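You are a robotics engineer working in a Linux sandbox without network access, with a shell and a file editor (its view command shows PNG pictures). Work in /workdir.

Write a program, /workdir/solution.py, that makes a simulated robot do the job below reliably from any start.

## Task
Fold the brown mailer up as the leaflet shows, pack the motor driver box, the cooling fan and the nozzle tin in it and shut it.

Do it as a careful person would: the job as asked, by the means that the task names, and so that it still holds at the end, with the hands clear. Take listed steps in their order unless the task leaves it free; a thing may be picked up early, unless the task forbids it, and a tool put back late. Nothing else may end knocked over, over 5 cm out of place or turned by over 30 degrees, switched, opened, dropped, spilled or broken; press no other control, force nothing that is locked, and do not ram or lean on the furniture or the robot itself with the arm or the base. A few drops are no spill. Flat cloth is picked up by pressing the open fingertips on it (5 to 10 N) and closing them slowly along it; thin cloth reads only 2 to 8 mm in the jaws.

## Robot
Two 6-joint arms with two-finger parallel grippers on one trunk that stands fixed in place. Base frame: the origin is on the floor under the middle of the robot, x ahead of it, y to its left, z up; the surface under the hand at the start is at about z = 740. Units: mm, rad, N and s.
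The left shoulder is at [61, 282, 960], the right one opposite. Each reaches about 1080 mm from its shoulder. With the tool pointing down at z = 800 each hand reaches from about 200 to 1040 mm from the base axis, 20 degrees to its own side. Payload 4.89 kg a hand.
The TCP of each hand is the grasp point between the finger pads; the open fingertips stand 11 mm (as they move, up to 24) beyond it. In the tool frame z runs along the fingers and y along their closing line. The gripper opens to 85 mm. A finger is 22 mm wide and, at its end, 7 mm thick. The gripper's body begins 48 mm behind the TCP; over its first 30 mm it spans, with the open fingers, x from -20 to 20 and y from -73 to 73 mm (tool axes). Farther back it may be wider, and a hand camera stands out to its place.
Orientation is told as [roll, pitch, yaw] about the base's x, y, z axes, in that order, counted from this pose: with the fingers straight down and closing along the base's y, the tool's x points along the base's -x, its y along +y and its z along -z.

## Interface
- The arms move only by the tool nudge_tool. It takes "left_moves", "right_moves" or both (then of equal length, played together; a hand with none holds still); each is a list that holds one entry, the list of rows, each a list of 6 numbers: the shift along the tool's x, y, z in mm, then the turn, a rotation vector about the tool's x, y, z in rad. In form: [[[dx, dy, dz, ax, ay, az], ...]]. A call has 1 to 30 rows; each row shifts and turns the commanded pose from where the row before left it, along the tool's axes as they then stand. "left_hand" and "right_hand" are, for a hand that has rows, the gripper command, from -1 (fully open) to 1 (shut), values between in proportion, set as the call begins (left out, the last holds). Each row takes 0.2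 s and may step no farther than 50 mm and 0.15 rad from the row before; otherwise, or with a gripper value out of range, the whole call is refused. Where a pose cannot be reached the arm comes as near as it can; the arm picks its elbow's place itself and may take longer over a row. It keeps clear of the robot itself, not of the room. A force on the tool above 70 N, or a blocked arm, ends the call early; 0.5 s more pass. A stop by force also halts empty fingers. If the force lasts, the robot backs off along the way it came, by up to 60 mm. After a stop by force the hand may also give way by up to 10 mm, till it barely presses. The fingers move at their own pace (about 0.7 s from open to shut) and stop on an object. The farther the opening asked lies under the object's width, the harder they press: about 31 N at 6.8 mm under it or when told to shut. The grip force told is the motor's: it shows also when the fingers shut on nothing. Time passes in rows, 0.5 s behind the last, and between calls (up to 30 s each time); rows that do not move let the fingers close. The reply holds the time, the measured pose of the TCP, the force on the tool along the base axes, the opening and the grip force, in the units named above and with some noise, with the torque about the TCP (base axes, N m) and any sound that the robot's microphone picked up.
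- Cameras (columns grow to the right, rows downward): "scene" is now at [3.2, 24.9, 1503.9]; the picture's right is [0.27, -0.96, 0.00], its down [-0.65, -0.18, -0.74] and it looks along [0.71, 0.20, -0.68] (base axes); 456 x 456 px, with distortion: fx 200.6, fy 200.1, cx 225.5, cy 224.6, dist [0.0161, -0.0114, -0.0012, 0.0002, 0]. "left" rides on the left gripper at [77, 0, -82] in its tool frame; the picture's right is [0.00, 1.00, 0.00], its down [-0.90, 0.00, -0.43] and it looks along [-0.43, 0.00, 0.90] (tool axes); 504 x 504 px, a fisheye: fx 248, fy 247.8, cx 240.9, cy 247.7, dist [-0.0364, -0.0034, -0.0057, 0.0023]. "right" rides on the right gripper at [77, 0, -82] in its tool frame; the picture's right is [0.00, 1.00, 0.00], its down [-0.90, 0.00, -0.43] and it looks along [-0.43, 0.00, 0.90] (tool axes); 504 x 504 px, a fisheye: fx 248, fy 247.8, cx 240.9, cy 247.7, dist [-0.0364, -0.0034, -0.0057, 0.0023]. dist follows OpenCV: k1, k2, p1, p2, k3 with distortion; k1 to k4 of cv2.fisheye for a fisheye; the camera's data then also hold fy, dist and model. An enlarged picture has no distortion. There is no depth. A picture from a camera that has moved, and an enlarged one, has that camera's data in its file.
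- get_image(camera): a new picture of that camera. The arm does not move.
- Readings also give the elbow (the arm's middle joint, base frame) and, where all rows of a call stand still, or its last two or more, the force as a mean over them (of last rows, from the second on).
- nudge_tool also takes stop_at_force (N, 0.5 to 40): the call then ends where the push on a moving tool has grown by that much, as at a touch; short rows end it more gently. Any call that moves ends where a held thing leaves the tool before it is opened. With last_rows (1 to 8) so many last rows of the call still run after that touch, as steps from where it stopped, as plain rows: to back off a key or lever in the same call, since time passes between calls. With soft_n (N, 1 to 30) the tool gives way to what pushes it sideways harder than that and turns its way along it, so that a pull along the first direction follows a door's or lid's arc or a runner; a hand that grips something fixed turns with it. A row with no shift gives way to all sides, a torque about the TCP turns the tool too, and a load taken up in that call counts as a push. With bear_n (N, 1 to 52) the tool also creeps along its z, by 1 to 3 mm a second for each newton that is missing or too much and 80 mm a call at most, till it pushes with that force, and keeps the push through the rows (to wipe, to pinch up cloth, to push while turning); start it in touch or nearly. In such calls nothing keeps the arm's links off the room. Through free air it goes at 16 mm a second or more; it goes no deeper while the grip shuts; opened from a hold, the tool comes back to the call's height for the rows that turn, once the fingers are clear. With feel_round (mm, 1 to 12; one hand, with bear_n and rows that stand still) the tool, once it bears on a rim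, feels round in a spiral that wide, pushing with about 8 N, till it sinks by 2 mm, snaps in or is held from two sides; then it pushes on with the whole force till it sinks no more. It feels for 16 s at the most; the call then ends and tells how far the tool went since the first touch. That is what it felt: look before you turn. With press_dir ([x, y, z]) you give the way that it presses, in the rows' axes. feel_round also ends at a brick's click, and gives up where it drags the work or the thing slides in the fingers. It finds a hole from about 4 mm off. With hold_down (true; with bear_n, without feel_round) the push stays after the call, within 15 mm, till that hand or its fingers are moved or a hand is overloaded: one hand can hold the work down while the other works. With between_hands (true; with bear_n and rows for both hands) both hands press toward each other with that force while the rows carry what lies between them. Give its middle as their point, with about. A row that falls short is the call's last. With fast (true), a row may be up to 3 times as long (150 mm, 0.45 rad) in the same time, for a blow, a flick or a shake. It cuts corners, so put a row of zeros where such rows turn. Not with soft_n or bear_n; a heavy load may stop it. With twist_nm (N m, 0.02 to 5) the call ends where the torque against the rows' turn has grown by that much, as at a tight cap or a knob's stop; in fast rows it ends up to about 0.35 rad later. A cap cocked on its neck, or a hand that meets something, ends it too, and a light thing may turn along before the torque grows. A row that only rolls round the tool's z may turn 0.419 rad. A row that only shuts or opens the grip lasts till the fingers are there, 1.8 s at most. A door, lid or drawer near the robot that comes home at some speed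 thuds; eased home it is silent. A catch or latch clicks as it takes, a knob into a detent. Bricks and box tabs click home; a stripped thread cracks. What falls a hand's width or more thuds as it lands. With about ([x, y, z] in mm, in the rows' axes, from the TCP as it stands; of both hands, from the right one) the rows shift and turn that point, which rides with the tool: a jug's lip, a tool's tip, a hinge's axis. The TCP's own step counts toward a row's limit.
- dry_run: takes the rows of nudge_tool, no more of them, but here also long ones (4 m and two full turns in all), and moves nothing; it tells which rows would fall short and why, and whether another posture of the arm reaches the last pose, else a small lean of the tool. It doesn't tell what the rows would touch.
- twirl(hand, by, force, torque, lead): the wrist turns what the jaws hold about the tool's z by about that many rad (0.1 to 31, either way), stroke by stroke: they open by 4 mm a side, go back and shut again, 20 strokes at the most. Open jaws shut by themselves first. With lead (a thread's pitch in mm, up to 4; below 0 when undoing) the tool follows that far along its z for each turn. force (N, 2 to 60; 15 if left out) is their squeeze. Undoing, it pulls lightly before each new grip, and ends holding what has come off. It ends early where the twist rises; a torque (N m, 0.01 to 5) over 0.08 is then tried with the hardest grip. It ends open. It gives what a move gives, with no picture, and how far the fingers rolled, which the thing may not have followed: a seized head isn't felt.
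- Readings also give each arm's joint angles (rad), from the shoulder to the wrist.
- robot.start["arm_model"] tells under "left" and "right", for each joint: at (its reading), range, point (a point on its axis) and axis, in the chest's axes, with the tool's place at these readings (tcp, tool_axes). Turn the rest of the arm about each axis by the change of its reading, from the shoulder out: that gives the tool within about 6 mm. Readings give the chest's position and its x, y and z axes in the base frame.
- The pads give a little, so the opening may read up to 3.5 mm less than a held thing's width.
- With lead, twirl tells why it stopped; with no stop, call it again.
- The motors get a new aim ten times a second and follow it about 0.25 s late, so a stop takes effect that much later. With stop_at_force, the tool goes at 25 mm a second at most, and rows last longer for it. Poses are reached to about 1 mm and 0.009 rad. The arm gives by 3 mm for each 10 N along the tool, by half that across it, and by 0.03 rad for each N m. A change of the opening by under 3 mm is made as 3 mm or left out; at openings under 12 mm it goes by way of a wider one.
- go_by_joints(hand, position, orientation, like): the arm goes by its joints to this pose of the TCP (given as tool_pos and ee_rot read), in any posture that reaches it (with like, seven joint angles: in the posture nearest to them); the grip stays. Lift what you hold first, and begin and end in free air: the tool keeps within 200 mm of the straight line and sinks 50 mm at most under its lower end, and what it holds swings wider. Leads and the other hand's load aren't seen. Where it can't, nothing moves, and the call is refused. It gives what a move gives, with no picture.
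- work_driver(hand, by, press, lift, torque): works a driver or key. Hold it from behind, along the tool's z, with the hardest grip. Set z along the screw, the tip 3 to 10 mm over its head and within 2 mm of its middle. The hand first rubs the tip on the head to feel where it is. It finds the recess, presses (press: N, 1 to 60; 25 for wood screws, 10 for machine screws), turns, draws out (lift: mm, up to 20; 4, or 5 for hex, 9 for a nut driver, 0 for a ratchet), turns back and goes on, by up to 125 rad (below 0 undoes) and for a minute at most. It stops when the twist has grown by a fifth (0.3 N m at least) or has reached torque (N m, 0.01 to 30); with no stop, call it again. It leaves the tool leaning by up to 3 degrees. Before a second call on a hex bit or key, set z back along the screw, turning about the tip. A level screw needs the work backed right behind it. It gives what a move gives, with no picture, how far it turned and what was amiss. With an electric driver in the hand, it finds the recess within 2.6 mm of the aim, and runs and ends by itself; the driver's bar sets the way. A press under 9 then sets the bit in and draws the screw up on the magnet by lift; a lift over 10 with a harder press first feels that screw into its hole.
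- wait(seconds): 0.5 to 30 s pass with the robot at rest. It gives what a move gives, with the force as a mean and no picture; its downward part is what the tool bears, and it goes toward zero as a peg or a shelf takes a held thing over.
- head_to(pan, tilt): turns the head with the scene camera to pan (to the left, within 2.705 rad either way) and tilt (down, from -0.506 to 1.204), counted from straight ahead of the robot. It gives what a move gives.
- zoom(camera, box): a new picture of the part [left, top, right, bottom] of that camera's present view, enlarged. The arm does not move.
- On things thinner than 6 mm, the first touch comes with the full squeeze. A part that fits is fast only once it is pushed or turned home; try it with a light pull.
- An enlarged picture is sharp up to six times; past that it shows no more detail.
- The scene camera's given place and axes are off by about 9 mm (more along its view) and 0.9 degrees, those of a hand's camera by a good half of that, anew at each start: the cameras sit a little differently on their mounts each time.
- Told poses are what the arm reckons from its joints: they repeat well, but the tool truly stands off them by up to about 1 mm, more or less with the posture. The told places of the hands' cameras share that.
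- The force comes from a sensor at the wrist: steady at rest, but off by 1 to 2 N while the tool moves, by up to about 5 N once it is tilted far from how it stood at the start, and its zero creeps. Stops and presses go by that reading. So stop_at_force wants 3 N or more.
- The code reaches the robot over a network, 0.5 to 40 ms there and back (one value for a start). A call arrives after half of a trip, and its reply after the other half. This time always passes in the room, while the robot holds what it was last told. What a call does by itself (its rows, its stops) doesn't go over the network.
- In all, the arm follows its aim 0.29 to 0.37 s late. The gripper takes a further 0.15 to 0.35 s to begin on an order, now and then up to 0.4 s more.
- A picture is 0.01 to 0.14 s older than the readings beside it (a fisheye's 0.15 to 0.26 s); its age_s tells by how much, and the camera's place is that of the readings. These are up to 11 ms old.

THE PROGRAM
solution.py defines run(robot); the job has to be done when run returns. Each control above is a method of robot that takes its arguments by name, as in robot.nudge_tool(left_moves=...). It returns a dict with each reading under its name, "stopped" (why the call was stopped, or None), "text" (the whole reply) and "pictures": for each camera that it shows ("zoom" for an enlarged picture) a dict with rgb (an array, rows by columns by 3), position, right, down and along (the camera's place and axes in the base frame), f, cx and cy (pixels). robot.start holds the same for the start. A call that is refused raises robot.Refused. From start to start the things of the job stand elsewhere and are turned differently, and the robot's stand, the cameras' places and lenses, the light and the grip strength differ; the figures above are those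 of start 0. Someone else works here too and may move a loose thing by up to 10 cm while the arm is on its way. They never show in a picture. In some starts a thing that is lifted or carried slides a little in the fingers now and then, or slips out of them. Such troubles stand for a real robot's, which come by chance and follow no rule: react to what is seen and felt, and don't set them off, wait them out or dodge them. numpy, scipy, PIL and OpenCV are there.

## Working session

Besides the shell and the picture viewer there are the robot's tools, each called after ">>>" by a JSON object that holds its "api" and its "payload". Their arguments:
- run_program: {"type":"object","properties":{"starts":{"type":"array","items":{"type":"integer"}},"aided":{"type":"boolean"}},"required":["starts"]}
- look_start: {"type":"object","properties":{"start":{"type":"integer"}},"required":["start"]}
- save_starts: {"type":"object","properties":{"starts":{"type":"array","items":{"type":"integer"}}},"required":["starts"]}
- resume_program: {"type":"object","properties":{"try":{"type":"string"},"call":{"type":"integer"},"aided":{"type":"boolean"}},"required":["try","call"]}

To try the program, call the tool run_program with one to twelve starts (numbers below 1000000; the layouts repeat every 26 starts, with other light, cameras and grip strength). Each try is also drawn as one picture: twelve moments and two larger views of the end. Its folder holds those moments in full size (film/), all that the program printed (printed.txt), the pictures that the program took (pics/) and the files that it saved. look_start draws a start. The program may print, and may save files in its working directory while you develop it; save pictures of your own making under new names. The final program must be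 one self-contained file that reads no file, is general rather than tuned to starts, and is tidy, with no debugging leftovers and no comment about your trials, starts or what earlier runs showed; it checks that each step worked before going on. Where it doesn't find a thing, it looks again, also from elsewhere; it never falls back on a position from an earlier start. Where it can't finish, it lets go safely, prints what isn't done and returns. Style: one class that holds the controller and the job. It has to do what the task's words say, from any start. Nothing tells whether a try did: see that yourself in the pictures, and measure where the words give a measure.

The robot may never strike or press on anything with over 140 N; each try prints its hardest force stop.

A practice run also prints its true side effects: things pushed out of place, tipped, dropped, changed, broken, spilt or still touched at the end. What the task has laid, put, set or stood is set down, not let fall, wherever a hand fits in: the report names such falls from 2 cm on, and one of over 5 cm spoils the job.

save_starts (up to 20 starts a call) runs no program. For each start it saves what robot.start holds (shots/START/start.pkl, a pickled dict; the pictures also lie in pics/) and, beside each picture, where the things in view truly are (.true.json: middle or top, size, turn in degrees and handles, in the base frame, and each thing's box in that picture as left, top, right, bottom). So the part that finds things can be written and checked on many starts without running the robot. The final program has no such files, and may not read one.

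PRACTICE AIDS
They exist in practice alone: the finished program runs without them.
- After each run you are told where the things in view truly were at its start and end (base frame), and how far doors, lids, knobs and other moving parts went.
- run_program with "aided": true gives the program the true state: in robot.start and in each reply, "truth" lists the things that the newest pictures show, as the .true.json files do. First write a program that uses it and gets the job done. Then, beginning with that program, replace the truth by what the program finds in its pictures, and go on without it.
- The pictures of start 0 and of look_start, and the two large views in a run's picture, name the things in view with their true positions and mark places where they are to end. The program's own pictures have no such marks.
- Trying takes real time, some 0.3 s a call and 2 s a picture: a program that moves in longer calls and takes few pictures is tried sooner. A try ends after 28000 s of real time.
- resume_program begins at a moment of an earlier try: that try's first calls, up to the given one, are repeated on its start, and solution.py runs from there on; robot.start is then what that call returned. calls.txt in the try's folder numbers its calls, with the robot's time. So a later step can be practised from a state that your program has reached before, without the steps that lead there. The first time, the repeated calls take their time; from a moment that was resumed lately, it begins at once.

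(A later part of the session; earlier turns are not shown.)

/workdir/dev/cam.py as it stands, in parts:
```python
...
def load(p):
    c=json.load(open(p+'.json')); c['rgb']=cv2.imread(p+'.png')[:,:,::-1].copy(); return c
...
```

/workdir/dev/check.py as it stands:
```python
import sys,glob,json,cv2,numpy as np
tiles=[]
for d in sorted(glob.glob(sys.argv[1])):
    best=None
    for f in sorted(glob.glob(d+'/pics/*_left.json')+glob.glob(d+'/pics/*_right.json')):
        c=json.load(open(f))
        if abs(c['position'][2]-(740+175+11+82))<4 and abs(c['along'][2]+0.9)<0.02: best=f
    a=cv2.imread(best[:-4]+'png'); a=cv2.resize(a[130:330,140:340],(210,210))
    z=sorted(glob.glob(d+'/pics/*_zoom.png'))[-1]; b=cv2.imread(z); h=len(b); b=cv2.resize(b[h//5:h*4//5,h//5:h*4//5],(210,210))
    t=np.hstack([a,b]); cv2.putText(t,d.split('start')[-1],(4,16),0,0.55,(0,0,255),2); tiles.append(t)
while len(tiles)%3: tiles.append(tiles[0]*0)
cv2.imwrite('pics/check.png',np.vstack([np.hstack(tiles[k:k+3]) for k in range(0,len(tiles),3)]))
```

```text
truly, parts that move: brown mailer left front ear turns from 90 (shut) to 0 (open) degrees: -0 at the start, -78.8 to 172 on the way, 89.5 at the end; brown mailer left inner wall turns from 90 (shut) to 0 (open) degrees: 0 at the start, 0 to 135 on the way, 86.5 at the end; brown mailer left wall top turns from 90 (shut) to 0 (open) degrees: 0 at the start, -1.2 to 94.4 on the way, 92.9 at the end; brown mailer left outer wall turns from 90 (shut) to 0 (open) degrees: -0 at the start, -0 to 90.4 on the way, 89.6 at the end; brown mailer right inner wall turns from 90 (shut) to 0 (open) degrees: 0 at the start, 0 to 132.8 on the way, 86.7 at the end; brown mailer right wall top turns from 90 (shut) to 0 (open) degrees: 0 at the start,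 -1.2 to 94.4 on the way, 92.7 at the end; brown mailer right front ear turns from 90 (shut) to 0 (open) degrees: -0 at the start, -78.8 to 171.2 on the way, 89.5 at the end; brown mailer right outer wall turns from 90 (shut) to 0 (open) degrees: -0 at the start, -0 to 90.4 on the way, 89.6 at the end
Trying again, because stopped in row 7 (left hand): the held thing left the tool; the commanded pose is now the measured one.
Trying again, because stopped in row 2 (right hand): the held thing left the tool; the commanded pose is now the measured one.
The mailer is folded, packed and shut.

start 522: the program ran to its end; ended at 795 s after 546 calls; force stops 0; side effects: none; picture: runs/060_start522/film.png
truly, at the start (base frame, mm): brown mailer middle [812.0, -27.0, 741.0], turned 9.0 degrees; motor driver box middle [702.0, 326.0, 748.0], turned 101.0 degrees; brown mailer inside top [811.0, -23.0, 743.0], turned 9.0 degrees; cooling fan middle [738.0, -316.0, 748.0], turned -34.0 degrees; nozzle tin middle [649.0, -181.0, 748.0], turned -92.0 degrees; brown mailer left lid wing middle [682.0, 135.0, 741.0], turned to 0.0 degrees (shut 90.0, open 0.0); brown mailer left back ear middle [689.0, 44.0, 741.0], turned to 0.0 degrees (shut 90.0, open 0.0); brown mailer tuck flap middle [770.0, 236.0, 741.0], turned to -0.0 degrees (shut 90.0, open 0.0); brown mailer lid middle [783.0, 151.0, 741.0], turned to -0.0 degrees (shut 90.0, open 0.0); brown mailer left front ear middle [717.0, -133.0, 741.0], turned to -0.0 degrees (shut 90.0, open 0.0); brown mailer left inner wall middle [616.0, -58.0, 741.0], turned to 0.0 degrees (shut 90.0, open 0.0); brown mailer left wall top middle [653.0, -52.0, 741.0], turned to 0.0 degrees (shut 90.0, open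 0.0); brown mailer back wall middle [797.0, 63.0, 741.0], turned to -0.0 degrees (shut 90.0, open 0.0); brown mailer left outer wall middle [690.0, -46.0, 741.0], turned to -0.0 degrees (shut 90.0, open 0.0); brown mailer front wall middle [826.0, -116.0, 741.0], turned to 0.0 degrees (shut 90.0, open 0.0); brown mailer right lid wing middle [885.0, 167.0, 741.0], turned to 0.0 degrees (shut 90.0, open 0.0)
truly, at the end (base frame, mm): brown mailer middle [694.0, 20.0, 741.0], turned -98.0 degrees; brown mailer right wall top middle [682.0, -65.0, 810.0], turned to 93.8 degrees (shut 90.0, open 0.0); brown mailer left wall top middle [706.0, 104.0, 810.0], turned to 93.3 degrees (shut 90.0, open 0.0); brown mailer right front ear middle [651.0, -60.0, 775.0], turned to 89.5 degrees (shut 90.0, open 0.0); brown mailer right outer wall middle [682.0, -68.0, 776.0], turned to 89.6 degrees (shut 90.0, open 0.0); brown mailer right lid wing middle [685.0, -55.0, 783.0], turned to 94.2 degrees (shut 90.0, open 0.0); brown mailer right inner wall middle [683.0, -61.0, 776.0], turned to 85.6 degrees (shut 90.0, open 0.0); brown mailer left outer wall middle [707.0, 107.0, 776.0], turned to 89.6 degrees (shut 90.0, open 0.0); brown mailer left lid wing middle [707.0, 94.0, 783.0], turned to 94.2 degrees (shut 90.0, open 0.0); brown mailer left inner wall middle [706.0, 100.0, 776.0], turned to 86.1 degrees (shut 90.0, open 0.0); brown mailer lid middle [695.0, 20.0, 808.0], turned to 91.5 degrees (shut 90.0, open 0.0); brown mailer front wall middle [638.0, 28.0, 776.0], turned to 89.3 degrees (shut 90.0, open 0.0); brown mailer tuck flap middle [641.0, 27.0, 775.0], turned to 88.1 degrees (shut 90.0, open 0.0)
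truly, parts that move: brown mailer left lid wing turns from 90 (shut) to 0 (open) degrees: 0 at the start, 0 to 172 on the way, 94.2 at the end; brown mailer left back ear turns from 90 (shut) to 0 (open) degrees: 0 at the start, -77.1 to 172 on the way, 89.5 at the end; brown mailer tuck flap turns from 90 (shut) to 0 (open) degrees: -0 at the start, -0 to 113.3 on the way, 88.1 at the end; brown mailer lid turns from 90 (shut) to 0 (open) degrees: -0 at the start, -70.8 to 91.5 on the way, 91.5 at the end; brown mailer left front ear turns from 90 (shut) to 0 (open) degrees: -0 at the start, -78.8 to 172 on the way, 89.5 at the end; brown mailer left inner wall turns from 90 (shut) to 0 (open) degrees: 0 at the start, 0 to 136.2 on the way, 86.1 at the end; brown mailer left wall top turns from 90 (shut) to 0 (open) degrees: 0 at the start, -1.2 to 94.5 on the way, 93.3 at the end; brown mailer back wall turns from 90 (shut) to 0 (open) degrees: -0 at the start, -0 to 161 on the way, 90.9 at the end
The mailer is folded, packed and shut.

start 526: the program ran to its end; ended at 798 s after 556 calls; force stops 0; side effects: none; picture: runs/060_start526/film.png
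truly, at the start (base frame, mm): brown mailer middle [735.0, -69.0, 741.0], turned -79.0 degrees; motor driver box middle [799.0, 282.0, 748.0], turned -26.0 degrees; brown mailer inside top [738.0, -68.0, 743.0], turned -79.0 degrees; cooling fan middle [895.0, -328.0, 748.0], turned 71.0 degrees; nozzle tin middle [665.0, -276.0, 748.0], turned -151.0 degrees; brown mailer left front ear middle [625.0, 21.0, 741.0], turned to -0.0 degrees (shut 90.0, open 0.0); brown mailer left inner wall middle [695.0, 125.0, 741.0], turned to 0.0 degrees (shut 90.0, open 0.0); brown mailer left wall top middle [703.0, 89.0, 741.0], turned to 0.0 degrees (shut 90.0, open 0.0); brown mailer left outer wall middle [710.0, 52.0, 741.0], turned to -0.0 degrees (shut 90.0, open 0.0); brown mailer right front ear middle [668.0, -195.0, 741.0], turned to -0.0 degrees (shut 90.0, open 0.0); brown mailer front wall middle [646.0, -87.0, 741.0], turned to 0.0 degrees (shut 90.0, open 0.0); brown mailer right inner wall middle [774.0, -263.0, 741.0], turned to 0.0 degrees (shut 90.0, open 0.0); brown mailer right wall top middle [766.0, -227.0, 741.0], turned to 0.0 degrees (shut 90.0, open 0.0); brown mailer left back ear middle [801.0, 57.0, 741.0], turned to 0.0 degrees (shut 90.0, open 0.0); brown mailer right outer wall middle [759.0, -190.0, 741.0], turned to -0.0 degrees (shut 90.0, open 0.0); brown mailer back wall middle [824.0, -51.0, 741.0], turned to -0.0 degrees (shut 90.0, open 0.0)
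truly, at the end (base frame, mm): brown mailer middle [701.0, -13.0, 741.0], turned -97.0 degrees; brown mailer right wall top middle [690.0, -97.0, 810.0], turned to 93.2 degrees (shut 90.0, open 0.0); brown mailer left wall top middle [712.0, 72.0, 810.0], turned to 92.8 degrees (shut 90.0, open 0.0); brown mailer right outer wall middle [690.0, -100.0, 776.0], turned to 89.6 degrees (shut 90.0, open 0.0); brown mailer left outer wall middle [712.0, 75.0, 776.0], turned to 89.6 degrees (shut 90.0, open 0.0); brown mailer right front ear middle [659.0, -93.0, 775.0], turned to 89.5 degrees (shut 90.0, open 0.0); brown mailer right lid wing middle [693.0, -87.0, 783.0], turned to 94.0 degrees (shut 90.0, open 0.0); brown mailer left lid wing middle [712.0, 62.0, 783.0], turned to 94.6 degrees (shut 90.0, open 0.0); brown mailer left inner wall middle [711.0, 68.0, 776.0], turned to 86.6 degrees (shut 90.0, open 0.0); brown mailer right inner wall middle [691.0, -93.0, 776.0], turned to 86.2 degrees (shut 90.0, open 0.0); brown mailer lid middle [701.0, -13.0, 808.0], turned to 91.5 degrees (shut 90.0, open 0.0); brown mailer front wall middle [645.0, -5.0, 776.0], turned to 89.3 degrees (shut 90.0, open 0.0); brown mailer tuck flap middle [648.0, -6.0, 775.0], turned to 88.1 degrees (shut 90.0, open 0.0)
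truly, parts that move: brown mailer left front ear turns from 90 (shut) to 0 (open) degrees: -0 at the start, -78.8 to 172 on the way, 89.5 at the end; brown mailer left inner wall turns from 90 (shut) to 0 (open) degrees: 0 at the start, 0 to 134.5 on the way, 86.6 at the end; brown mailer left wall top turns from 90 (shut) to 0 (open) degrees: 0 at the start, -1.1 to 94.2 on the way, 92.8 at the end; brown mailer left outer wall turns from 90 (shut) to 0 (open) degrees: -0 at the start, -0 to 90.4 on the way, 89.6 at the end; brown mailer right front ear turns from 90 (shut) to 0 (open) degrees: -0 at the start, -78.8 to 170.1 on the way, 89.5 at the end; brown mailer front wall turns from 90 (shut) to 0 (open) degrees: 0 at the start, 0 to 162.1 on the way, 89.3 at the end; brown mailer right inner wall turns from 90 (shut) to 0 (open) degrees: 0 at the start, 0 to 133.3 on the way, 86.2 at the end; brown mailer right wall top turns from 90 (shut) to 0 (open) degrees: 0 at the start, -1.1 to 95 on the way, 93.2 at the end
The mailer is folded, packed and shut.

start 527: the program ran to its end; ended at 768 s after 541 calls; force stops 0; side effects: none; picture: runs/060_start527/film.png
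truly, at the start (base frame, mm): brown mailer middle [744.0, 43.0, 741.0], turned -93.0 degrees; motor driver box middle [900.0, 248.0, 748.0], turned 70.0 degrees; brown mailer inside top [748.0, 43.0, 743.0], turned -93.0 degrees; cooling fan middle [982.0, -141.0, 748.0], turned 85.0 degrees; nozzle tin middle [754.0, -243.0, 748.0], turned -169.0 degrees; brown mailer left front ear middle [659.0, 157.0, 741.0], turned to -0.0 degrees (shut 90.0, open 0.0); brown mailer left wall top middle [751.0, 204.0, 741.0], turned to 0.0 degrees (shut 90.0, open 0.0); brown mailer left inner wall middle [752.0, 241.0, 741.0], turned to 0.0 degrees (shut 90.0, open 0.0); brown mailer left outer wall middle [749.0, 166.0, 741.0], turned to -0.0 degrees (shut 90.0, open 0.0); brown mailer front wall middle [653.0, 48.0, 741.0], turned to 0.0 degrees (shut 90.0, open 0.0); brown mailer right inner wall middle [735.0, -154.0, 741.0], turned to 0.0 degrees (shut 90.0, open 0.0); brown mailer right front ear middle [649.0, -63.0, 741.0], turned to -0.0 degrees (shut 90.0, open 0.0); brown mailer right wall top middle [736.0, -117.0, 741.0], turned to 0.0 degrees (shut 90.0, open 0.0); brown mailer right outer wall middle [738.0, -79.0, 741.0], turned to -0.0 degrees (shut 90.0, open 0.0); brown mailer left back ear middle [838.0, 149.0, 741.0], turned to 0.0 degrees (shut 90.0, open 0.0); brown mailer back wall middle [835.0, 39.0, 741.0], turned to -0.0 degrees (shut 90.0, open 0.0)
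truly, at the end (base frame, mm): brown mailer middle [703.0, 11.0, 741.0], turned -99.0 degrees; brown mailer right wall top middle [690.0, -73.0, 810.0], turned to 93.3 degrees (shut 90.0, open 0.0); brown mailer left wall top middle [716.0, 96.0, 810.0], turned to 92.9 degrees (shut 90.0, open 0.0); brown mailer right front ear middle [659.0, -68.0, 775.0], turned to 89.5 degrees (shut 90.0, open 0.0); brown mailer right outer wall middle [689.0, -76.0, 776.0], turned to 89.6 degrees (shut 90.0, open 0.0); brown mailer left outer wall middle [717.0, 99.0, 776.0], turned to 89.6 degrees (shut 90.0, open 0.0); brown mailer right lid wing middle [693.0, -63.0, 783.0], turned to 94.4 degrees (shut 90.0, open 0.0); brown mailer right inner wall middle [691.0, -69.0, 776.0], turned to 86.1 degrees (shut 90.0, open 0.0); brown mailer left lid wing middle [717.0, 85.0, 783.0], turned to 94.3 degrees (shut 90.0, open 0.0); brown mailer left inner wall middle [716.0, 92.0, 776.0], turned to 86.5 degrees (shut 90.0, open 0.0); brown mailer lid middle [704.0, 11.0, 808.0], turned to 91.5 degrees (shut 90.0, open 0.0); brown mailer front wall middle [647.0, 20.0, 776.0], turned to 89.4 degrees (shut 90.0, open 0.0); brown mailer tuck flap middle [650.0, 20.0, 775.0], turned to 88.1 degrees (shut 90.0, open 0.0)
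truly, parts that move: brown mailer left front ear turns from 90 (shut) to 0 (open) degrees: -0 at the start, -78.8 to 172 on the way, 89.5 at the end; brown mailer left wall top turns from 90 (shut) to 0 (open) degrees: 0 at the start, -1.3 to 94.2 on the way, 92.9 at the end; brown mailer left inner wall turns from 90 (shut) to 0 (open) degrees: 0 at the start, 0 to 134.6 on the way, 86.5 at the end; brown mailer left outer wall turns from 90 (shut) to 0 (open) degrees: -0 at the start, -0 to 90.4 on the way, 89.6 at the end; brown mailer front wall turns from 90 (shut) to 0 (open) degrees: 0 at the start, 0 to 162 on the way, 89.4 at the end; brown mailer right inner wall turns from 90 (shut) to 0 (open) degrees: 0 at the start, 0 to 131.1 on the way, 86.1 at the end; brown mailer right front ear turns from 90 (shut) to 0 (open) degrees: -0 at the start, -78.8 to 168.1 on the way, 89.5 at the end; brown mailer right wall top turns from 90 (shut) to 0 (open) degrees: 0 at the start, -1.3 to 94.7 on the way, 93.3 at the end
The mailer is folded, packed and shut.

start 531: the program ran to its end; ended at 758 s after 540 calls; force stops 0; side effects: none; picture: runs/060_start531/film.png
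truly, at the start (base frame, mm): brown mailer middle [772.0, 6.0, 741.0], turned -122.0 degrees; motor driver box middle [759.0, 258.0, 748.0], turned -71.0 degrees; brown mailer inside top [775.0, 4.0, 743.0], turned -122.0 degrees; cooling fan middle [976.0, -271.0, 748.0], turned -127.0 degrees; nozzle tin middle [790.0, -313.0, 748.0], turned 112.0 degrees; brown mailer left front ear middle [753.0, 147.0, 741.0], turned to -0.0 degrees (shut 90.0, open 0.0); brown mailer right inner wall middle [668.0, -163.0, 741.0], turned to 0.0 degrees (shut 90.0, open 0.0); brown mailer left inner wall middle [876.0, 174.0, 741.0], turned to 0.0 degrees (shut 90.0, open 0.0); brown mailer left wall top middle [856.0, 143.0, 741.0], turned to 0.0 degrees (shut 90.0, open 0.0); brown mailer left outer wall middle [836.0, 110.0, 741.0], turned to -0.0 degrees (shut 90.0, open 0.0); brown mailer right wall top middle [687.0, -131.0, 741.0], turned to 0.0 degrees (shut 90.0, open 0.0); brown mailer front wall middle [695.0, 54.0, 741.0], turned to 0.0 degrees (shut 90.0, open 0.0); brown mailer right outer wall middle [707.0, -99.0, 741.0], turned to -0.0 degrees (shut 90.0, open 0.0); brown mailer right front ear middle [638.0, -41.0, 741.0], turned to -0.0 degrees (shut 90.0, open 0.0); brown mailer right back ear middle [790.0, -135.0, 741.0], turned to 0.0 degrees (shut 90.0, open 0.0); brown mailer left back ear middle [906.0, 52.0, 741.0], turned to 0.0 degrees (shut 90.0, open 0.0)
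truly, at the end (base frame, mm): brown mailer middle [707.0, -5.0, 741.0], turned -98.0 degrees; brown mailer right wall top middle [695.0, -89.0, 810.0], turned to 93.1 degrees (shut 90.0, open 0.0); brown mailer left wall top middle [719.0, 79.0, 810.0], turned to 92.8 degrees (shut 90.0, open 0.0); brown mailer right outer wall middle [695.0, -93.0, 776.0], turned to 89.6 degrees (shut 90.0, open 0.0); brown mailer right front ear middle [664.0, -85.0, 775.0], turned to 89.5 degrees (shut 90.0, open 0.0); brown mailer left outer wall middle [720.0, 83.0, 776.0], turned to 89.6 degrees (shut 90.0, open 0.0); brown mailer right lid wing middle [698.0, -80.0, 783.0], turned to 94.2 degrees (shut 90.0, open 0.0); brown mailer right inner wall middle [696.0, -86.0, 776.0], turned to 86.3 degrees (shut 90.0, open 0.0); brown mailer left lid wing middle [720.0, 69.0, 783.0], turned to 94.2 degrees (shut 90.0, open 0.0); brown mailer left inner wall middle [719.0, 75.0, 776.0], turned to 86.6 degrees (shut 90.0, open 0.0); brown mailer lid middle [708.0, -5.0, 808.0], turned to 91.5 degrees (shut 90.0, open 0.0); brown mailer front wall middle [651.0, 3.0, 776.0], turned to 89.3 degrees (shut 90.0, open 0.0); brown mailer tuck flap middle [654.0, 3.0, 775.0], turned to 88.1 degrees (shut 90.0, open 0.0)
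truly, parts that move: brown mailer left front ear turns from 90 (shut) to 0 (open) degrees: -0 at the start, -78.8 to 172 on the way, 89.5 at the end; brown mailer right inner wall turns from 90 (shut) to 0 (open) degrees: 0 at the start, 0 to 134 on the way, 86.3 at the end; brown mailer left inner wall turns from 90 (shut) to 0 (open) degrees: 0 at the start, 0 to 136.6 on the way, 86.6 at the end; brown mailer left wall top turns from 90 (shut) to 0 (open) degrees: 0 at the start, -1.2 to 94.1 on the way, 92.8 at the end; brown mailer left outer wall turns from 90 (shut) to 0 (open) degrees: -0 at the start, -0 to 90.5 on the way, 89.6 at the end; brown mailer right wall top turns from 90 (shut) to 0 (open) degrees: 0 at the start, -0.2 to 94.4 on the way, 93.1 at the end; brown mailer front wall turns from 90 (shut) to 0 (open) degrees: 0 at the start, 0 to 162.1 on the way, 89.3 at the end; brown mailer right outer wall turns from 90 (shut) to 0 (open) degrees: -0 at the start, -0 to 90.4 on the way, 89.6 at the end
The mailer is folded, packed and shut.

start 533: the program ran to its end; ended at 771 s after 541 calls; force stops 0; side effects: none; picture: runs/060_start533/film.png
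truly, at the start (base frame, mm): brown mailer middle [582.0, 508.0, 741.0], turned -56.0 degrees; motor driver box middle [333.0, 689.0, 748.0], turned -7.0 degrees; brown mailer inside top [585.0, 510.0, 743.0], turned -56.0 degrees; cooling fan middle [798.0, 209.0, 748.0], turned -82.0 degrees; nozzle tin middle [639.0, 251.0, 748.0], turned -65.0 degrees; brown mailer left front ear middle [446.0, 548.0, 741.0], turned to -0.0 degrees (shut 90.0, open 0.0); brown mailer left outer wall middle [513.0, 610.0, 741.0], turned to -0.0 degrees (shut 90.0, open 0.0); brown mailer front wall middle [507.0, 457.0, 741.0], turned to 0.0 degrees (shut 90.0, open 0.0); brown mailer left wall top middle [491.0, 641.0, 741.0], turned to 0.0 degrees (shut 90.0, open 0.0); brown mailer left inner wall middle [470.0, 672.0, 741.0], turned to 0.0 degrees (shut 90.0, open 0.0); brown mailer left back ear middle [594.0, 649.0, 741.0], turned to 0.0 degrees (shut 90.0, open 0.0); brown mailer right front ear middle [570.0, 366.0, 741.0], turned to -0.0 degrees (shut 90.0, open 0.0); brown mailer back wall middle [657.0, 559.0, 741.0], turned to -0.0 degrees (shut 90.0, open 0.0); brown mailer right outer wall middle [651.0, 406.0, 741.0], turned to -0.0 degrees (shut 90.0, open 0.0); brown mailer left lid wing middle [673.0, 694.0, 741.0], turned to 0.0 degrees (shut 90.0, open 0.0); brown mailer right wall top middle [672.0, 375.0, 741.0], turned to 0.0 degrees (shut 90.0, open 0.0)
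truly, at the end (base frame, mm): brown mailer middle [598.0, 337.0, 741.0], turned -77.0 degrees; brown mailer left wall top middle [579.0, 420.0, 810.0], turned to 93.3 degrees (shut 90.0, open 0.0); brown mailer left outer wall middle [578.0, 424.0, 776.0], turned to 89.6 degrees (shut 90.0, open 0.0); brown mailer left lid wing middle [583.0, 411.0, 783.0], turned to 94.0 degrees (shut 90.0, open 0.0); brown mailer right wall top middle [617.0, 254.0, 810.0], turned to 93.0 degrees (shut 90.0, open 0.0); brown mailer left inner wall middle [579.0, 417.0, 776.0], turned to 86.1 degrees (shut 90.0, open 0.0); brown mailer right outer wall middle [618.0, 251.0, 776.0], turned to 89.6 degrees (shut 90.0, open 0.0); brown mailer right lid wing middle [616.0, 265.0, 783.0], turned to 94.5 degrees (shut 90.0, open 0.0); brown mailer lid middle [598.0, 338.0, 808.0], turned to 91.5 degrees (shut 90.0, open 0.0); brown mailer right inner wall middle [616.0, 258.0, 776.0], turned to 86.4 degrees (shut 90.0, open 0.0); brown mailer right front ear middle [586.0, 247.0, 775.0], turned to 89.5 degrees (shut 90.0, open 0.0); brown mailer back wall middle [652.0, 350.0, 776.0], turned to 90.9 degrees (shut 90.0, open 0.0); brown mailer front wall middle [542.0, 325.0, 776.0], turned to 89.4 degrees (shut 90.0, open 0.0); brown mailer tuck flap middle [545.0, 325.0, 775.0], turned to 88.1 degrees (shut 90.0, open 0.0)
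truly, parts that move: brown mailer left front ear turns from 90 (shut) to 0 (open) degrees: -0 at the start, -78.8 to 172 on the way, 89.5 at the end; brown mailer left outer wall turns from 90 (shut) to 0 (open) degrees: -0 at the start, -0.2 to 90.4 on the way, 89.6 at the end; brown mailer front wall turns from 90 (shut) to 0 (open) degrees: 0 at the start, 0 to 162 on the way, 89.4 at the end; brown mailer left wall top turns from 90 (shut) to 0 (open) degrees: 0 at the start, -1.2 to 95 on the way, 93.3 at the end; brown mailer left inner wall turns from 90 (shut) to 0 (open) degrees: 0 at the start, 0 to 136.1 on the way, 86.1 at the end; brown mailer left back ear turns from 90 (shut) to 0 (open) degrees: 0 at the start, -73.4 to 172 on the way, 89.5 at the end; brown mailer right front ear turns from 90 (shut) to 0 (open) degrees: -0 at the start, -78.8 to 169.6 on the way, 89.5 at the end; brown mailer back wall turns from 90 (shut) to 0 (open) degrees: -0 at the start, -0.1 to 160.9 on the way, 90.9 at the end
The mailer is folded, packed and shut.

start 535: the program ran to its end; ended at 747 s after 540 calls; force stops 0; side effects: none; picture: runs/060_start535/film.png
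truly, at the start (base frame, mm): brown mailer middle [759.0, 183.0, 741.0], turned -60.0 degrees; motor driver box middle [756.0, 425.0, 748.0], turned 94.0 degrees; brown mailer inside top [762.0, 185.0, 743.0], turned -60.0 degrees; cooling fan middle [877.0, -85.0, 748.0], turned 88.0 degrees; nozzle tin middle [832.0, -195.0, 748.0], turned -116.0 degrees; brown mailer left inner wall middle [659.0, 354.0, 741.0], turned to 0.0 degrees (shut 90.0, open 0.0); brown mailer left wall top middle [678.0, 322.0, 741.0], turned to 0.0 degrees (shut 90.0, open 0.0); brown mailer left front ear middle [626.0, 233.0, 741.0], turned to -0.0 degrees (shut 90.0, open 0.0); brown mailer left outer wall middle [697.0, 289.0, 741.0], turned to -0.0 degrees (shut 90.0, open 0.0); brown mailer left back ear middle [781.0, 323.0, 741.0], turned to 0.0 degrees (shut 90.0, open 0.0); brown mailer right front ear middle [737.0, 43.0, 741.0], turned to -0.0 degrees (shut 90.0, open 0.0); brown mailer front wall middle [680.0, 137.0, 741.0], turned to 0.0 degrees (shut 90.0, open 0.0); brown mailer left lid wing middle [863.0, 362.0, 741.0], turned to 0.0 degrees (shut 90.0, open 0.0); brown mailer back wall middle [837.0, 229.0, 741.0], turned to -0.0 degrees (shut 90.0, open 0.0); brown mailer right wall top middle [840.0, 44.0, 741.0], turned to 0.0 degrees (shut 90.0, open 0.0); brown mailer right outer wall middle [821.0, 77.0, 741.0], turned to -0.0 degrees (shut 90.0, open 0.0)
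truly, at the end (base frame, mm): brown mailer middle [710.0, 87.0, 741.0], turned -98.0 degrees; brown mailer right wall top middle [699.0, 3.0, 810.0], turned to 93.2 degrees (shut 90.0, open 0.0); brown mailer left wall top middle [722.0, 172.0, 810.0], turned to 93.3 degrees (shut 90.0, open 0.0); brown mailer right outer wall middle [698.0, 0.0, 776.0], turned to 89.6 degrees (shut 90.0, open 0.0); brown mailer left outer wall middle [722.0, 175.0, 776.0], turned to 89.6 degrees (shut 90.0, open 0.0); brown mailer right front ear middle [667.0, 7.0, 775.0], turned to 89.5 degrees (shut 90.0, open 0.0); brown mailer right lid wing middle [702.0, 13.0, 783.0], turned to 95.1 degrees (shut 90.0, open 0.0); brown mailer right inner wall middle [699.0, 7.0, 776.0], turned to 86.2 degrees (shut 90.0, open 0.0); brown mailer left lid wing middle [722.0, 162.0, 783.0], turned to 94.0 degrees (shut 90.0, open 0.0); brown mailer left inner wall middle [721.0, 168.0, 776.0], turned to 86.1 degrees (shut 90.0, open 0.0); brown mailer lid middle [711.0, 87.0, 808.0], turned to 91.5 degrees (shut 90.0, open 0.0); brown mailer front wall middle [654.0, 95.0, 776.0], turned to 89.3 degrees (shut 90.0, open 0.0); brown mailer tuck flap middle [657.0, 95.0, 775.0], turned to 88.1 degrees (shut 90.0, open 0.0)
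truly, parts that move: brown mailer left inner wall turns from 90 (shut) to 0 (open) degrees: 0 at the start, -0.1 to 135.7 on the way, 86.1 at the end; brown mailer left wall top turns from 90 (shut) to 0 (open) degrees: 0 at the start, -1.3 to 94.6 on the way, 93.3 at the end; brown mailer left front ear turns from 90 (shut) to 0 (open) degrees: -0 at the start, -78.9 to 172 on the way, 89.5 at the end; brown mailer left outer wall turns from 90 (shut) to 0 (open) degrees: -0 at the start, -0 to 90.4 on the way, 89.6 at the end; brown mailer left back ear turns from 90 (shut) to 0 (open) degrees: 0 at the start, -76.6 to 172 on the way, 89.5 at the end; brown mailer right front ear turns from 90 (shut) to 0 (open) degrees: -0 at the start, -78.9 to 169.3 on the way, 89.5 at the end; brown mailer front wall turns from 90 (shut) to 0 (open) degrees: 0 at the start, 0 to 162 on the way, 89.3 at the end; brown mailer left lid wing turns from 90 (shut) to 0 (open) degrees: 0 at the start, 0 to 172 on the way, 94 at the end
The mailer is folded, packed and shut.

start 536: the program ran to its end; ended at 808 s after 570 calls; force stops 0; side effects: none; picture: runs/060_start536/film.png
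truly, at the start (base frame, mm): brown mailer middle [818.0, -38.0, 741.0], turned 20.0 degrees; motor driver box middle [736.0, 377.0, 748.0], turned -46.0 degrees; brown mailer inside top [817.0, -34.0, 743.0], turned 20.0 degrees; cooling fan middle [806.0, -303.0, 748.0], turned -136.0 degrees; nozzle tin middle [712.0, -386.0, 748.0], turned -64.0 degrees; brown mailer tuck flap middle [727.0, 212.0, 741.0], turned to -0.0 degrees (shut 90.0, open 0.0); brown mailer lid middle [757.0, 132.0, 741.0], turned to -0.0 degrees (shut 90.0, open 0.0); brown mailer left lid wing middle [660.0, 96.0, 741.0], turned to 0.0 degrees (shut 90.0, open 0.0); brown mailer right lid wing middle [853.0, 166.0, 741.0], turned to 0.0 degrees (shut 90.0, open 0.0); brown mailer back wall middle [787.0, 48.0, 741.0], turned to -0.0 degrees (shut 90.0, open 0.0); brown mailer left back ear middle [684.0, 9.0, 741.0], turned to 0.0 degrees (shut 90.0, open 0.0); brown mailer right back ear middle [891.0, 84.0, 741.0], turned to 0.0 degrees (shut 90.0, open 0.0); brown mailer left front ear middle [745.0, -160.0, 741.0], turned to -0.0 degrees (shut 90.0, open 0.0); brown mailer left inner wall middle [632.0, -106.0, 741.0], turned to -0.0 degrees (shut 90.0, open 0.0); brown mailer left wall top middle [667.0, -93.0, 741.0], turned to -0.0 degrees (shut 90.0, open 0.0); brown mailer left outer wall middle [702.0, -80.0, 741.0], turned to -0.0 degrees (shut 90.0, open 0.0)
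truly, at the end (base frame, mm): brown mailer middle [707.0, 3.0, 741.0], turned -97.0 degrees; brown mailer right wall top middle [696.0, -82.0, 810.0], turned to 93.3 degrees (shut 90.0, open 0.0); brown mailer left wall top middle [717.0, 87.0, 810.0], turned to 92.9 degrees (shut 90.0, open 0.0); brown mailer right outer wall middle [696.0, -85.0, 776.0], turned to 89.6 degrees (shut 90.0, open 0.0); brown mailer left outer wall middle [718.0, 91.0, 776.0], turned to 89.6 degrees (shut 90.0, open 0.0); brown mailer right front ear middle [665.0, -78.0, 775.0], turned to 89.5 degrees (shut 90.0, open 0.0); brown mailer right lid wing middle [699.0, -72.0, 783.0], turned to 94.3 degrees (shut 90.0, open 0.0); brown mailer right inner wall middle [697.0, -78.0, 776.0], turned to 86.1 degrees (shut 90.0, open 0.0); brown mailer left lid wing middle [718.0, 77.0, 783.0], turned to 94.0 degrees (shut 90.0, open 0.0); brown mailer left inner wall middle [717.0, 84.0, 776.0], turned to 86.5 degrees (shut 90.0, open 0.0); brown mailer lid middle [707.0, 3.0, 808.0], turned to 91.5 degrees (shut 90.0, open 0.0); brown mailer front wall middle [650.0, 10.0, 776.0], turned to 89.3 degrees (shut 90.0, open 0.0); brown mailer tuck flap middle [653.0, 10.0, 775.0], turned to 88.1 degrees (shut 90.0, open 0.0)
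truly, parts that move: brown mailer tuck flap turns from 90 (shut) to 0 (open) degrees: -0 at the start, -0 to 112.3 on the way, 88.1 at the end; brown mailer lid turns from 90 (shut) to 0 (open) degrees: -0 at the start, -70 to 91.5 on the way, 91.5 at the end; brown mailer left lid wing turns from 90 (shut) to 0 (open) degrees: 0 at the start, 0 to 172 on the way, 94 at the end; brown mailer right lid wing turns from 90 (shut) to 0 (open) degrees: 0 at the start, 0 to 172 on the way, 94.3 at the end; brown mailer back wall turns from 90 (shut) to 0 (open) degrees: -0 at the start, -0 to 161.1 on the way, 90.9 at the end; brown mailer left back ear turns from 90 (shut) to 0 (open) degrees: 0 at the start, -77.2 to 170.4 on the way, 89.5 at the end; brown mailer right back ear turns from 90 (shut) to 0 (open) degrees: 0 at the start, -73 to 168 on the way, 89.5 at the end; brown mailer left front ear turns from 90 (shut) to 0 (open) degrees: -0 at the start, -78.8 to 172 on the way, 89.5 at the end
The mailer is folded, packed and shut.

start 539: the program ran to its end; ended at 724 s after 522 calls; force stops 0; side effects: none; picture: runs/060_start539/film.png
truly, at the start (base frame, mm): brown mailer middle [748.0, -1.0, 741.0], turned -113.0 degrees; motor driver box middle [669.0, 342.0, 748.0], turned 139.0 degrees; brown mailer inside top [751.0, -3.0, 743.0], turned -113.0 degrees; cooling fan middle [796.0, -321.0, 748.0], turned 80.0 degrees; nozzle tin middle [681.0, -328.0, 748.0], turned -176.0 degrees; brown mailer right inner wall middle [670.0, -184.0, 741.0], turned to 0.0 degrees (shut 90.0, open 0.0); brown mailer left front ear middle [708.0, 135.0, 741.0], turned to -0.0 degrees (shut 90.0, open 0.0); brown mailer right wall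 top middle [685.0, -150.0, 741.0], turned to 0.0 degrees (shut 90.0, open 0.0); brown mailer right back ear middle [787.0, -138.0, 741.0], turned to 0.0 degrees (shut 90.0, open 0.0); brown mailer right outer wall middle [700.0, -115.0, 741.0], turned to -0.0 degrees (shut 90.0, open 0.0); brown mailer left inner wall middle [825.0, 181.0, 741.0], turned to 0.0 degrees (shut 90.0, open 0.0); brown mailer left wall top middle [810.0, 147.0, 741.0], turned to 0.0 degrees (shut 90.0, open 0.0); brown mailer front wall middle [664.0, 34.0, 741.0], turned to 0.0 degrees (shut 90.0, open 0.0); brown mailer left outer wall middle [795.0, 112.0, 741.0], turned to -0.0 degrees (shut 90.0, open 0.0); brown mailer right lid wing middle [874.0, -166.0, 741.0], turned to 0.0 degrees (shut 90.0, open 0.0); brown mailer right front ear middle [622.0, -68.0, 741.0], turned to -0.0 degrees (shut 90.0, open 0.0)
truly, at the end (base frame, mm): brown mailer middle [696.0, 11.0, 741.0], turned -98.0 degrees; brown mailer right wall top middle [684.0, -74.0, 810.0], turned to 93.7 degrees (shut 90.0, open 0.0); brown mailer left wall top middle [708.0, 95.0, 810.0], turned to 92.9 degrees (shut 90.0, open 0.0); brown mailer right front ear middle [653.0, -69.0, 775.0], turned to 89.5 degrees (shut 90.0, open 0.0); brown mailer right outer wall middle [684.0, -77.0, 776.0], turned to 89.6 degrees (shut 90.0, open 0.0); brown mailer right lid wing middle [687.0, -64.0, 783.0], turned to 94.4 degrees (shut 90.0, open 0.0); brown mailer right inner wall middle [685.0, -70.0, 776.0], turned to 85.7 degrees (shut 90.0, open 0.0); brown mailer left outer wall middle [708.0, 98.0, 776.0], turned to 89.6 degrees (shut 90.0, open 0.0); brown mailer left lid wing middle [708.0, 85.0, 783.0], turned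 to 93.9 degrees (shut 90.0, open 0.0); brown mailer left inner wall middle [707.0, 91.0, 776.0], turned to 86.5 degrees (shut 90.0, open 0.0); brown mailer lid middle [696.0, 11.0, 808.0], turned to 91.5 degrees (shut 90.0, open 0.0); brown mailer front wall middle [639.0, 19.0, 776.0], turned to 89.4 degrees (shut 90.0, open 0.0); brown mailer tuck flap middle [642.0, 18.0, 775.0], turned to 88.1 degrees (shut 90.0, open 0.0)
truly, parts that move: brown mailer right inner wall turns from 90 (shut) to 0 (open) degrees: 0 at the start, 0 to 134.4 on the way, 85.7 at the end; brown mailer left front ear turns from 90 (shut) to 0 (open) degrees: -0 at the start, -78.8 to 172 on the way, 89.5 at the end; brown mailer right wall top turns from 90 (shut) to 0 (open) degrees: 0 at the start, -0.2 to 95.1 on the way, 93.7 at the end; brown mailer right back ear turns from 90 (shut) to 0 (open) degrees: 0 at the start, -76 to 167.5 on the way, 89.5 at the end; brown mailer right outer wall turns from 90 (shut) to 0 (open) degrees: -0 at the start, -0 to 90.4 on the way, 89.6 at the end; brown mailer left inner wall turns from 90 (shut) to 0 (open) degrees: 0 at the start, 0 to 134.9 on the way, 86.5 at the end; brown mailer left wall top turns from 90 (shut) to 0 (open) degrees: 0 at the start, -1.3 to 94.2 on the way, 92.9 at the end; brown mailer front wall turns from 90 (shut) to 0 (open) degrees: 0 at the start, 0 to 161.9 on the way, 89.4 at the end
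The mailer is folded, packed and shut.

start 540: the program ran to its end; ended at 804 s after 570 calls; force stops 0; side effects: none; picture: runs/060_start540/film.png
truly, at the start (base frame, mm): brown mailer middle [758.0, 145.0, 741.0], turned -61.0 degrees; motor driver box middle [722.0, 431.0, 748.0], turned 144.0 degrees; brown mailer inside top [761.0, 147.0, 743.0], turned -61.0 degrees; cooling fan middle [692.0, -230.0, 748.0], turned -38.0 degrees; nozzle tin middle [806.0, -238.0, 748.0], turned -160.0 degrees; brown mailer left inner wall middle [661.0, 318.0, 741.0], turned to 0.0 degrees (shut 90.0, open 0.0); brown mailer left wall top middle [680.0, 285.0, 741.0], turned to 0.0 degrees (shut 90.0, open 0.0); brown mailer left front ear middle [626.0, 198.0, 741.0], turned to -0.0 degrees (shut 90.0, open 0.0); brown mailer left outer wall middle [698.0, 252.0, 741.0], turned to -0.0 degrees (shut 90.0, open 0.0); brown mailer right front ear middle [733.0, 5.0, 741.0], turned to -0.0 degrees (shut 90.0, open 0.0); brown mailer left back ear middle [783.0, 284.0, 741.0], turned to 0.0 degrees (shut 90.0, open 0.0); brown mailer front wall middle [678.0, 101.0, 741.0], turned to 0.0 degrees (shut 90.0, open 0.0); brown mailer right wall top middle [836.0, 4.0, 741.0], turned to 0.0 degrees (shut 90.0, open 0.0); brown mailer right inner wall middle [854.0, -29.0, 741.0], turned to 0.0 degrees (shut 90.0, open 0.0); brown mailer right outer wall middle [817.0, 37.0, 741.0], turned to -0.0 degrees (shut 90.0, open 0.0); brown mailer left lid wing middle [865.0, 322.0, 741.0], turned to 0.0 degrees (shut 90.0, open 0.0)
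truly, at the end (base frame, mm): brown mailer middle [700.0, 58.0, 741.0], turned -97.0 degrees; brown mailer right wall top middle [689.0, -27.0, 810.0], turned to 93.5 degrees (shut 90.0, open 0.0); brown mailer left wall top middle [711.0, 142.0, 810.0], turned to 92.9 degrees (shut 90.0, open 0.0); brown mailer right front ear middle [658.0, -23.0, 775.0], turned to 89.5 degrees (shut 90.0, open 0.0); brown mailer right outer wall middle [689.0, -30.0, 776.0], turned to 89.6 degrees (shut 90.0, open 0.0); brown mailer left outer wall middle [712.0, 145.0, 776.0], turned to 89.6 degrees (shut 90.0, open 0.0); brown mailer right lid wing middle [692.0, -17.0, 783.0], turned to 94.0 degrees (shut 90.0, open 0.0); brown mailer right inner wall middle [690.0, -23.0, 776.0], turned to 85.9 degrees (shut 90.0, open 0.0); brown mailer left lid wing middle [712.0, 132.0, 783.0], turned to 94.4 degrees (shut 90.0, open 0.0); brown mailer left inner wall middle [711.0, 138.0, 776.0], turned to 86.5 degrees (shut 90.0, open 0.0); brown mailer lid middle [701.0, 57.0, 808.0], turned to 91.5 degrees (shut 90.0, open 0.0); brown mailer front wall middle [644.0, 65.0, 776.0], turned to 89.4 degrees (shut 90.0, open 0.0); brown mailer tuck flap middle [647.0, 65.0, 775.0], turned to 88.1 degrees (shut 90.0, open 0.0)
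truly, parts that move: brown mailer left inner wall turns from 90 (shut) to 0 (open) degrees: 0 at the start, -0.1 to 134.2 on the way, 86.5 at the end; brown mailer left wall top turns from 90 (shut) to 0 (open) degrees: 0 at the start, -1.3 to 94.2 on the way, 92.9 at the end; brown mailer left front ear turns from 90 (shut) to 0 (open) degrees: -0 at the start, -78.8 to 172 on the way, 89.5 at the end; brown mailer left outer wall turns from 90 (shut) to 0 (open) degrees: -0 at the start, -0 to 90.4 on the way, 89.6 at the end; brown mailer right front ear turns from 90 (shut) to 0 (open) degrees: -0 at the start, -78.8 to 171.6 on the way, 89.5 at the end; brown mailer left back ear turns from 90 (shut) to 0 (open) degrees: 0 at the start, -77.2 to 172 on the way, 89.5 at the end; brown mailer front wall turns from 90 (shut) to 0 (open) degrees: 0 at the start, 0 to 161.9 on the way, 89.4 at the end; brown mailer right wall top turns from 90 (shut) to 0 (open) degrees: 0 at the start, -1.2 to 95.2 on the way, 93.5 at the end
The mailer is folded, packed and shut.
```

```bash
cd /workdir; python3 dev/check.py 'runs/060*'; cmp solution.py runs/060_start540/solution.py && echo same; grep -H "Trying\|Stopped" runs/056*/printed.txt runs/057*/printed.txt runs/060*/printed.txt | cut -c1-150; grep -n "open(\|pickle\|truth\|import os" solution.py
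```

```text
same
runs/056_start260/printed.txt:Trying again, because stopped in row 7 (right hand): the held thing left the tool; the commanded pose is now the measure
runs/056_start261/printed.txt:Trying again, because stopped in row 6 (right hand): the held thing left the tool; the commanded pose is now the measure
runs/056_start264/printed.txt:Trying again, because stopped in row 8 (right hand): the held thing left the tool; the commanded pose is now the measure
runs/057_start272/printed.txt:Trying again, because stopped in row 11 (left hand): the force on the tool passed its limit at 70 N (the readings are fr
runs/057_start280/printed.txt:Trying again, because stopped in row 2 (right hand): the held thing left the tool; the commanded pose is now the measure
runs/060_start285/printed.txt:Trying again, because out of reach.
runs/060_start520/printed.txt:Trying again, because stopped in row 7 (left hand): the held thing left the tool; the commanded pose is now the measured
runs/060_start520/printed.txt:Trying again, because stopped in row 2 (right hand): the held thing left the tool; the commanded pose is now the measure
```

View /workdir/pics/check.png

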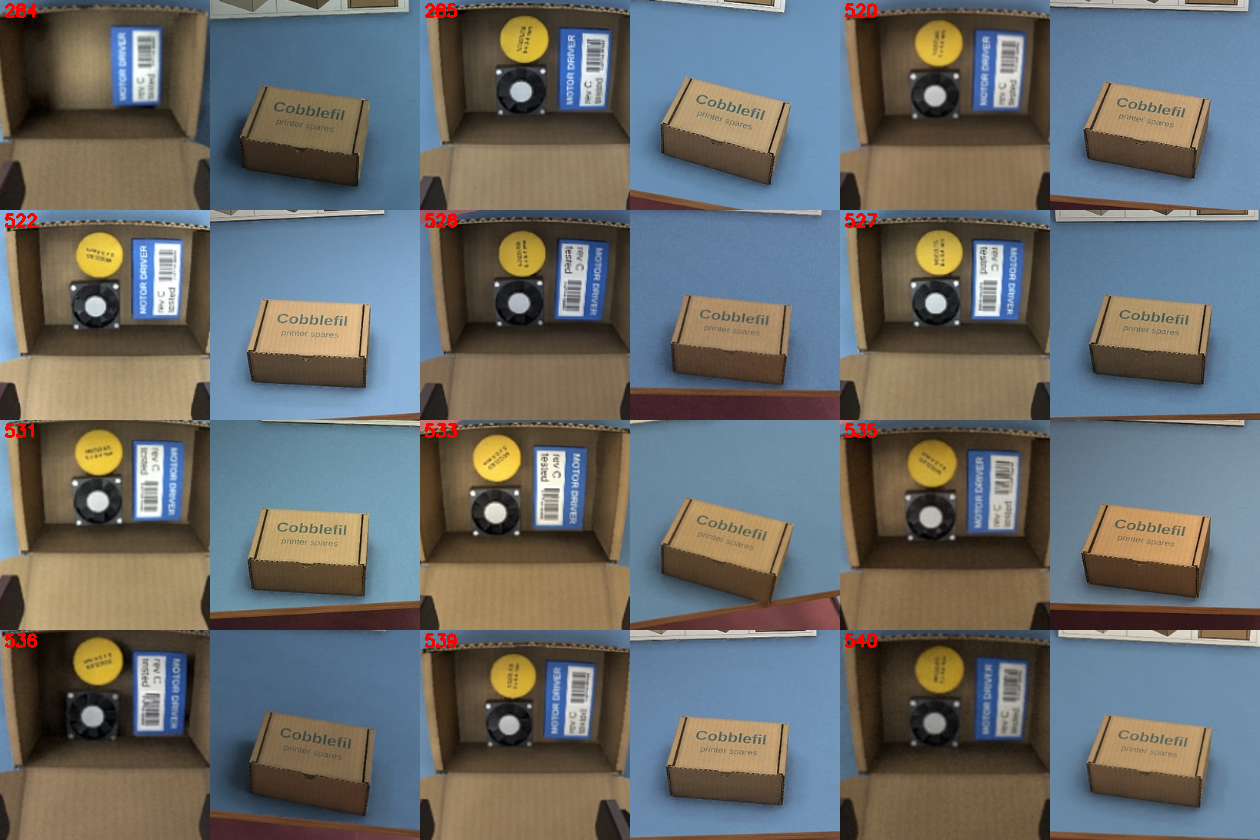

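```bash
cd /workdir && python3 - <<'E'
import glob,json,cv2,numpy as np
d='runs/060_start284'
t=[]
for f in sorted(glob.glob(d+'/pics/*_left.json')+glob.glob(d+'/pics/*_right.json')):
    c=json.load(open(f))
    if abs(c['position'][2]-(740+175+11+82))<12 and abs(c['along'][2]+0.9)<0.04:
        print(f,np.round(c['position']),np.round(c['along'],3))
        a=cv2.resize(cv2.imread(f[:-4]+'png')[110:350,120:360],(260,260)); cv2.putText(a,f.split('/')[-1][:-5],(4,16),0,0.55,(0,0,255),2); t.append(a)
t=t[-5:]
while len(t)<5: t.append(t[0]*0)
cv2.imwrite('pics/t.png',np.hstack(t))
E
```

```text
runs/060_start284/pics/377_left.json [ 638.   78. 1008.] [ 0.428 -0.058 -0.902]
runs/060_start284/pics/379_left.json [ 638.   78. 1008.] [ 0.428 -0.058 -0.902]
runs/060_start284/pics/415_right.json [ 635.   60. 1002.] [ 0.422 -0.066 -0.904]
runs/060_start284/pics/416_right.json [ 635.   60. 1002.] [ 0.422 -0.066 -0.904]
runs/060_start284/pics/451_right.json [ 634.   60. 1002.] [ 0.428 -0.064 -0.902]
runs/060_start284/pics/452_right.json [ 634.   60. 1002.] [ 0.428 -0.064 -0.902]
```

View /workdir/pics/t.png

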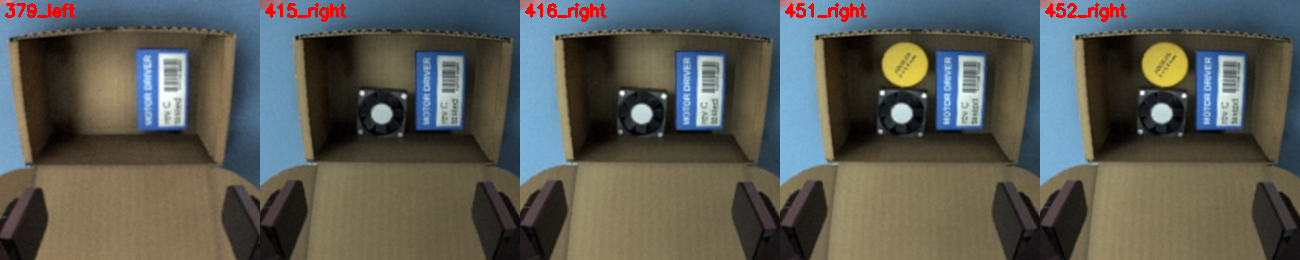

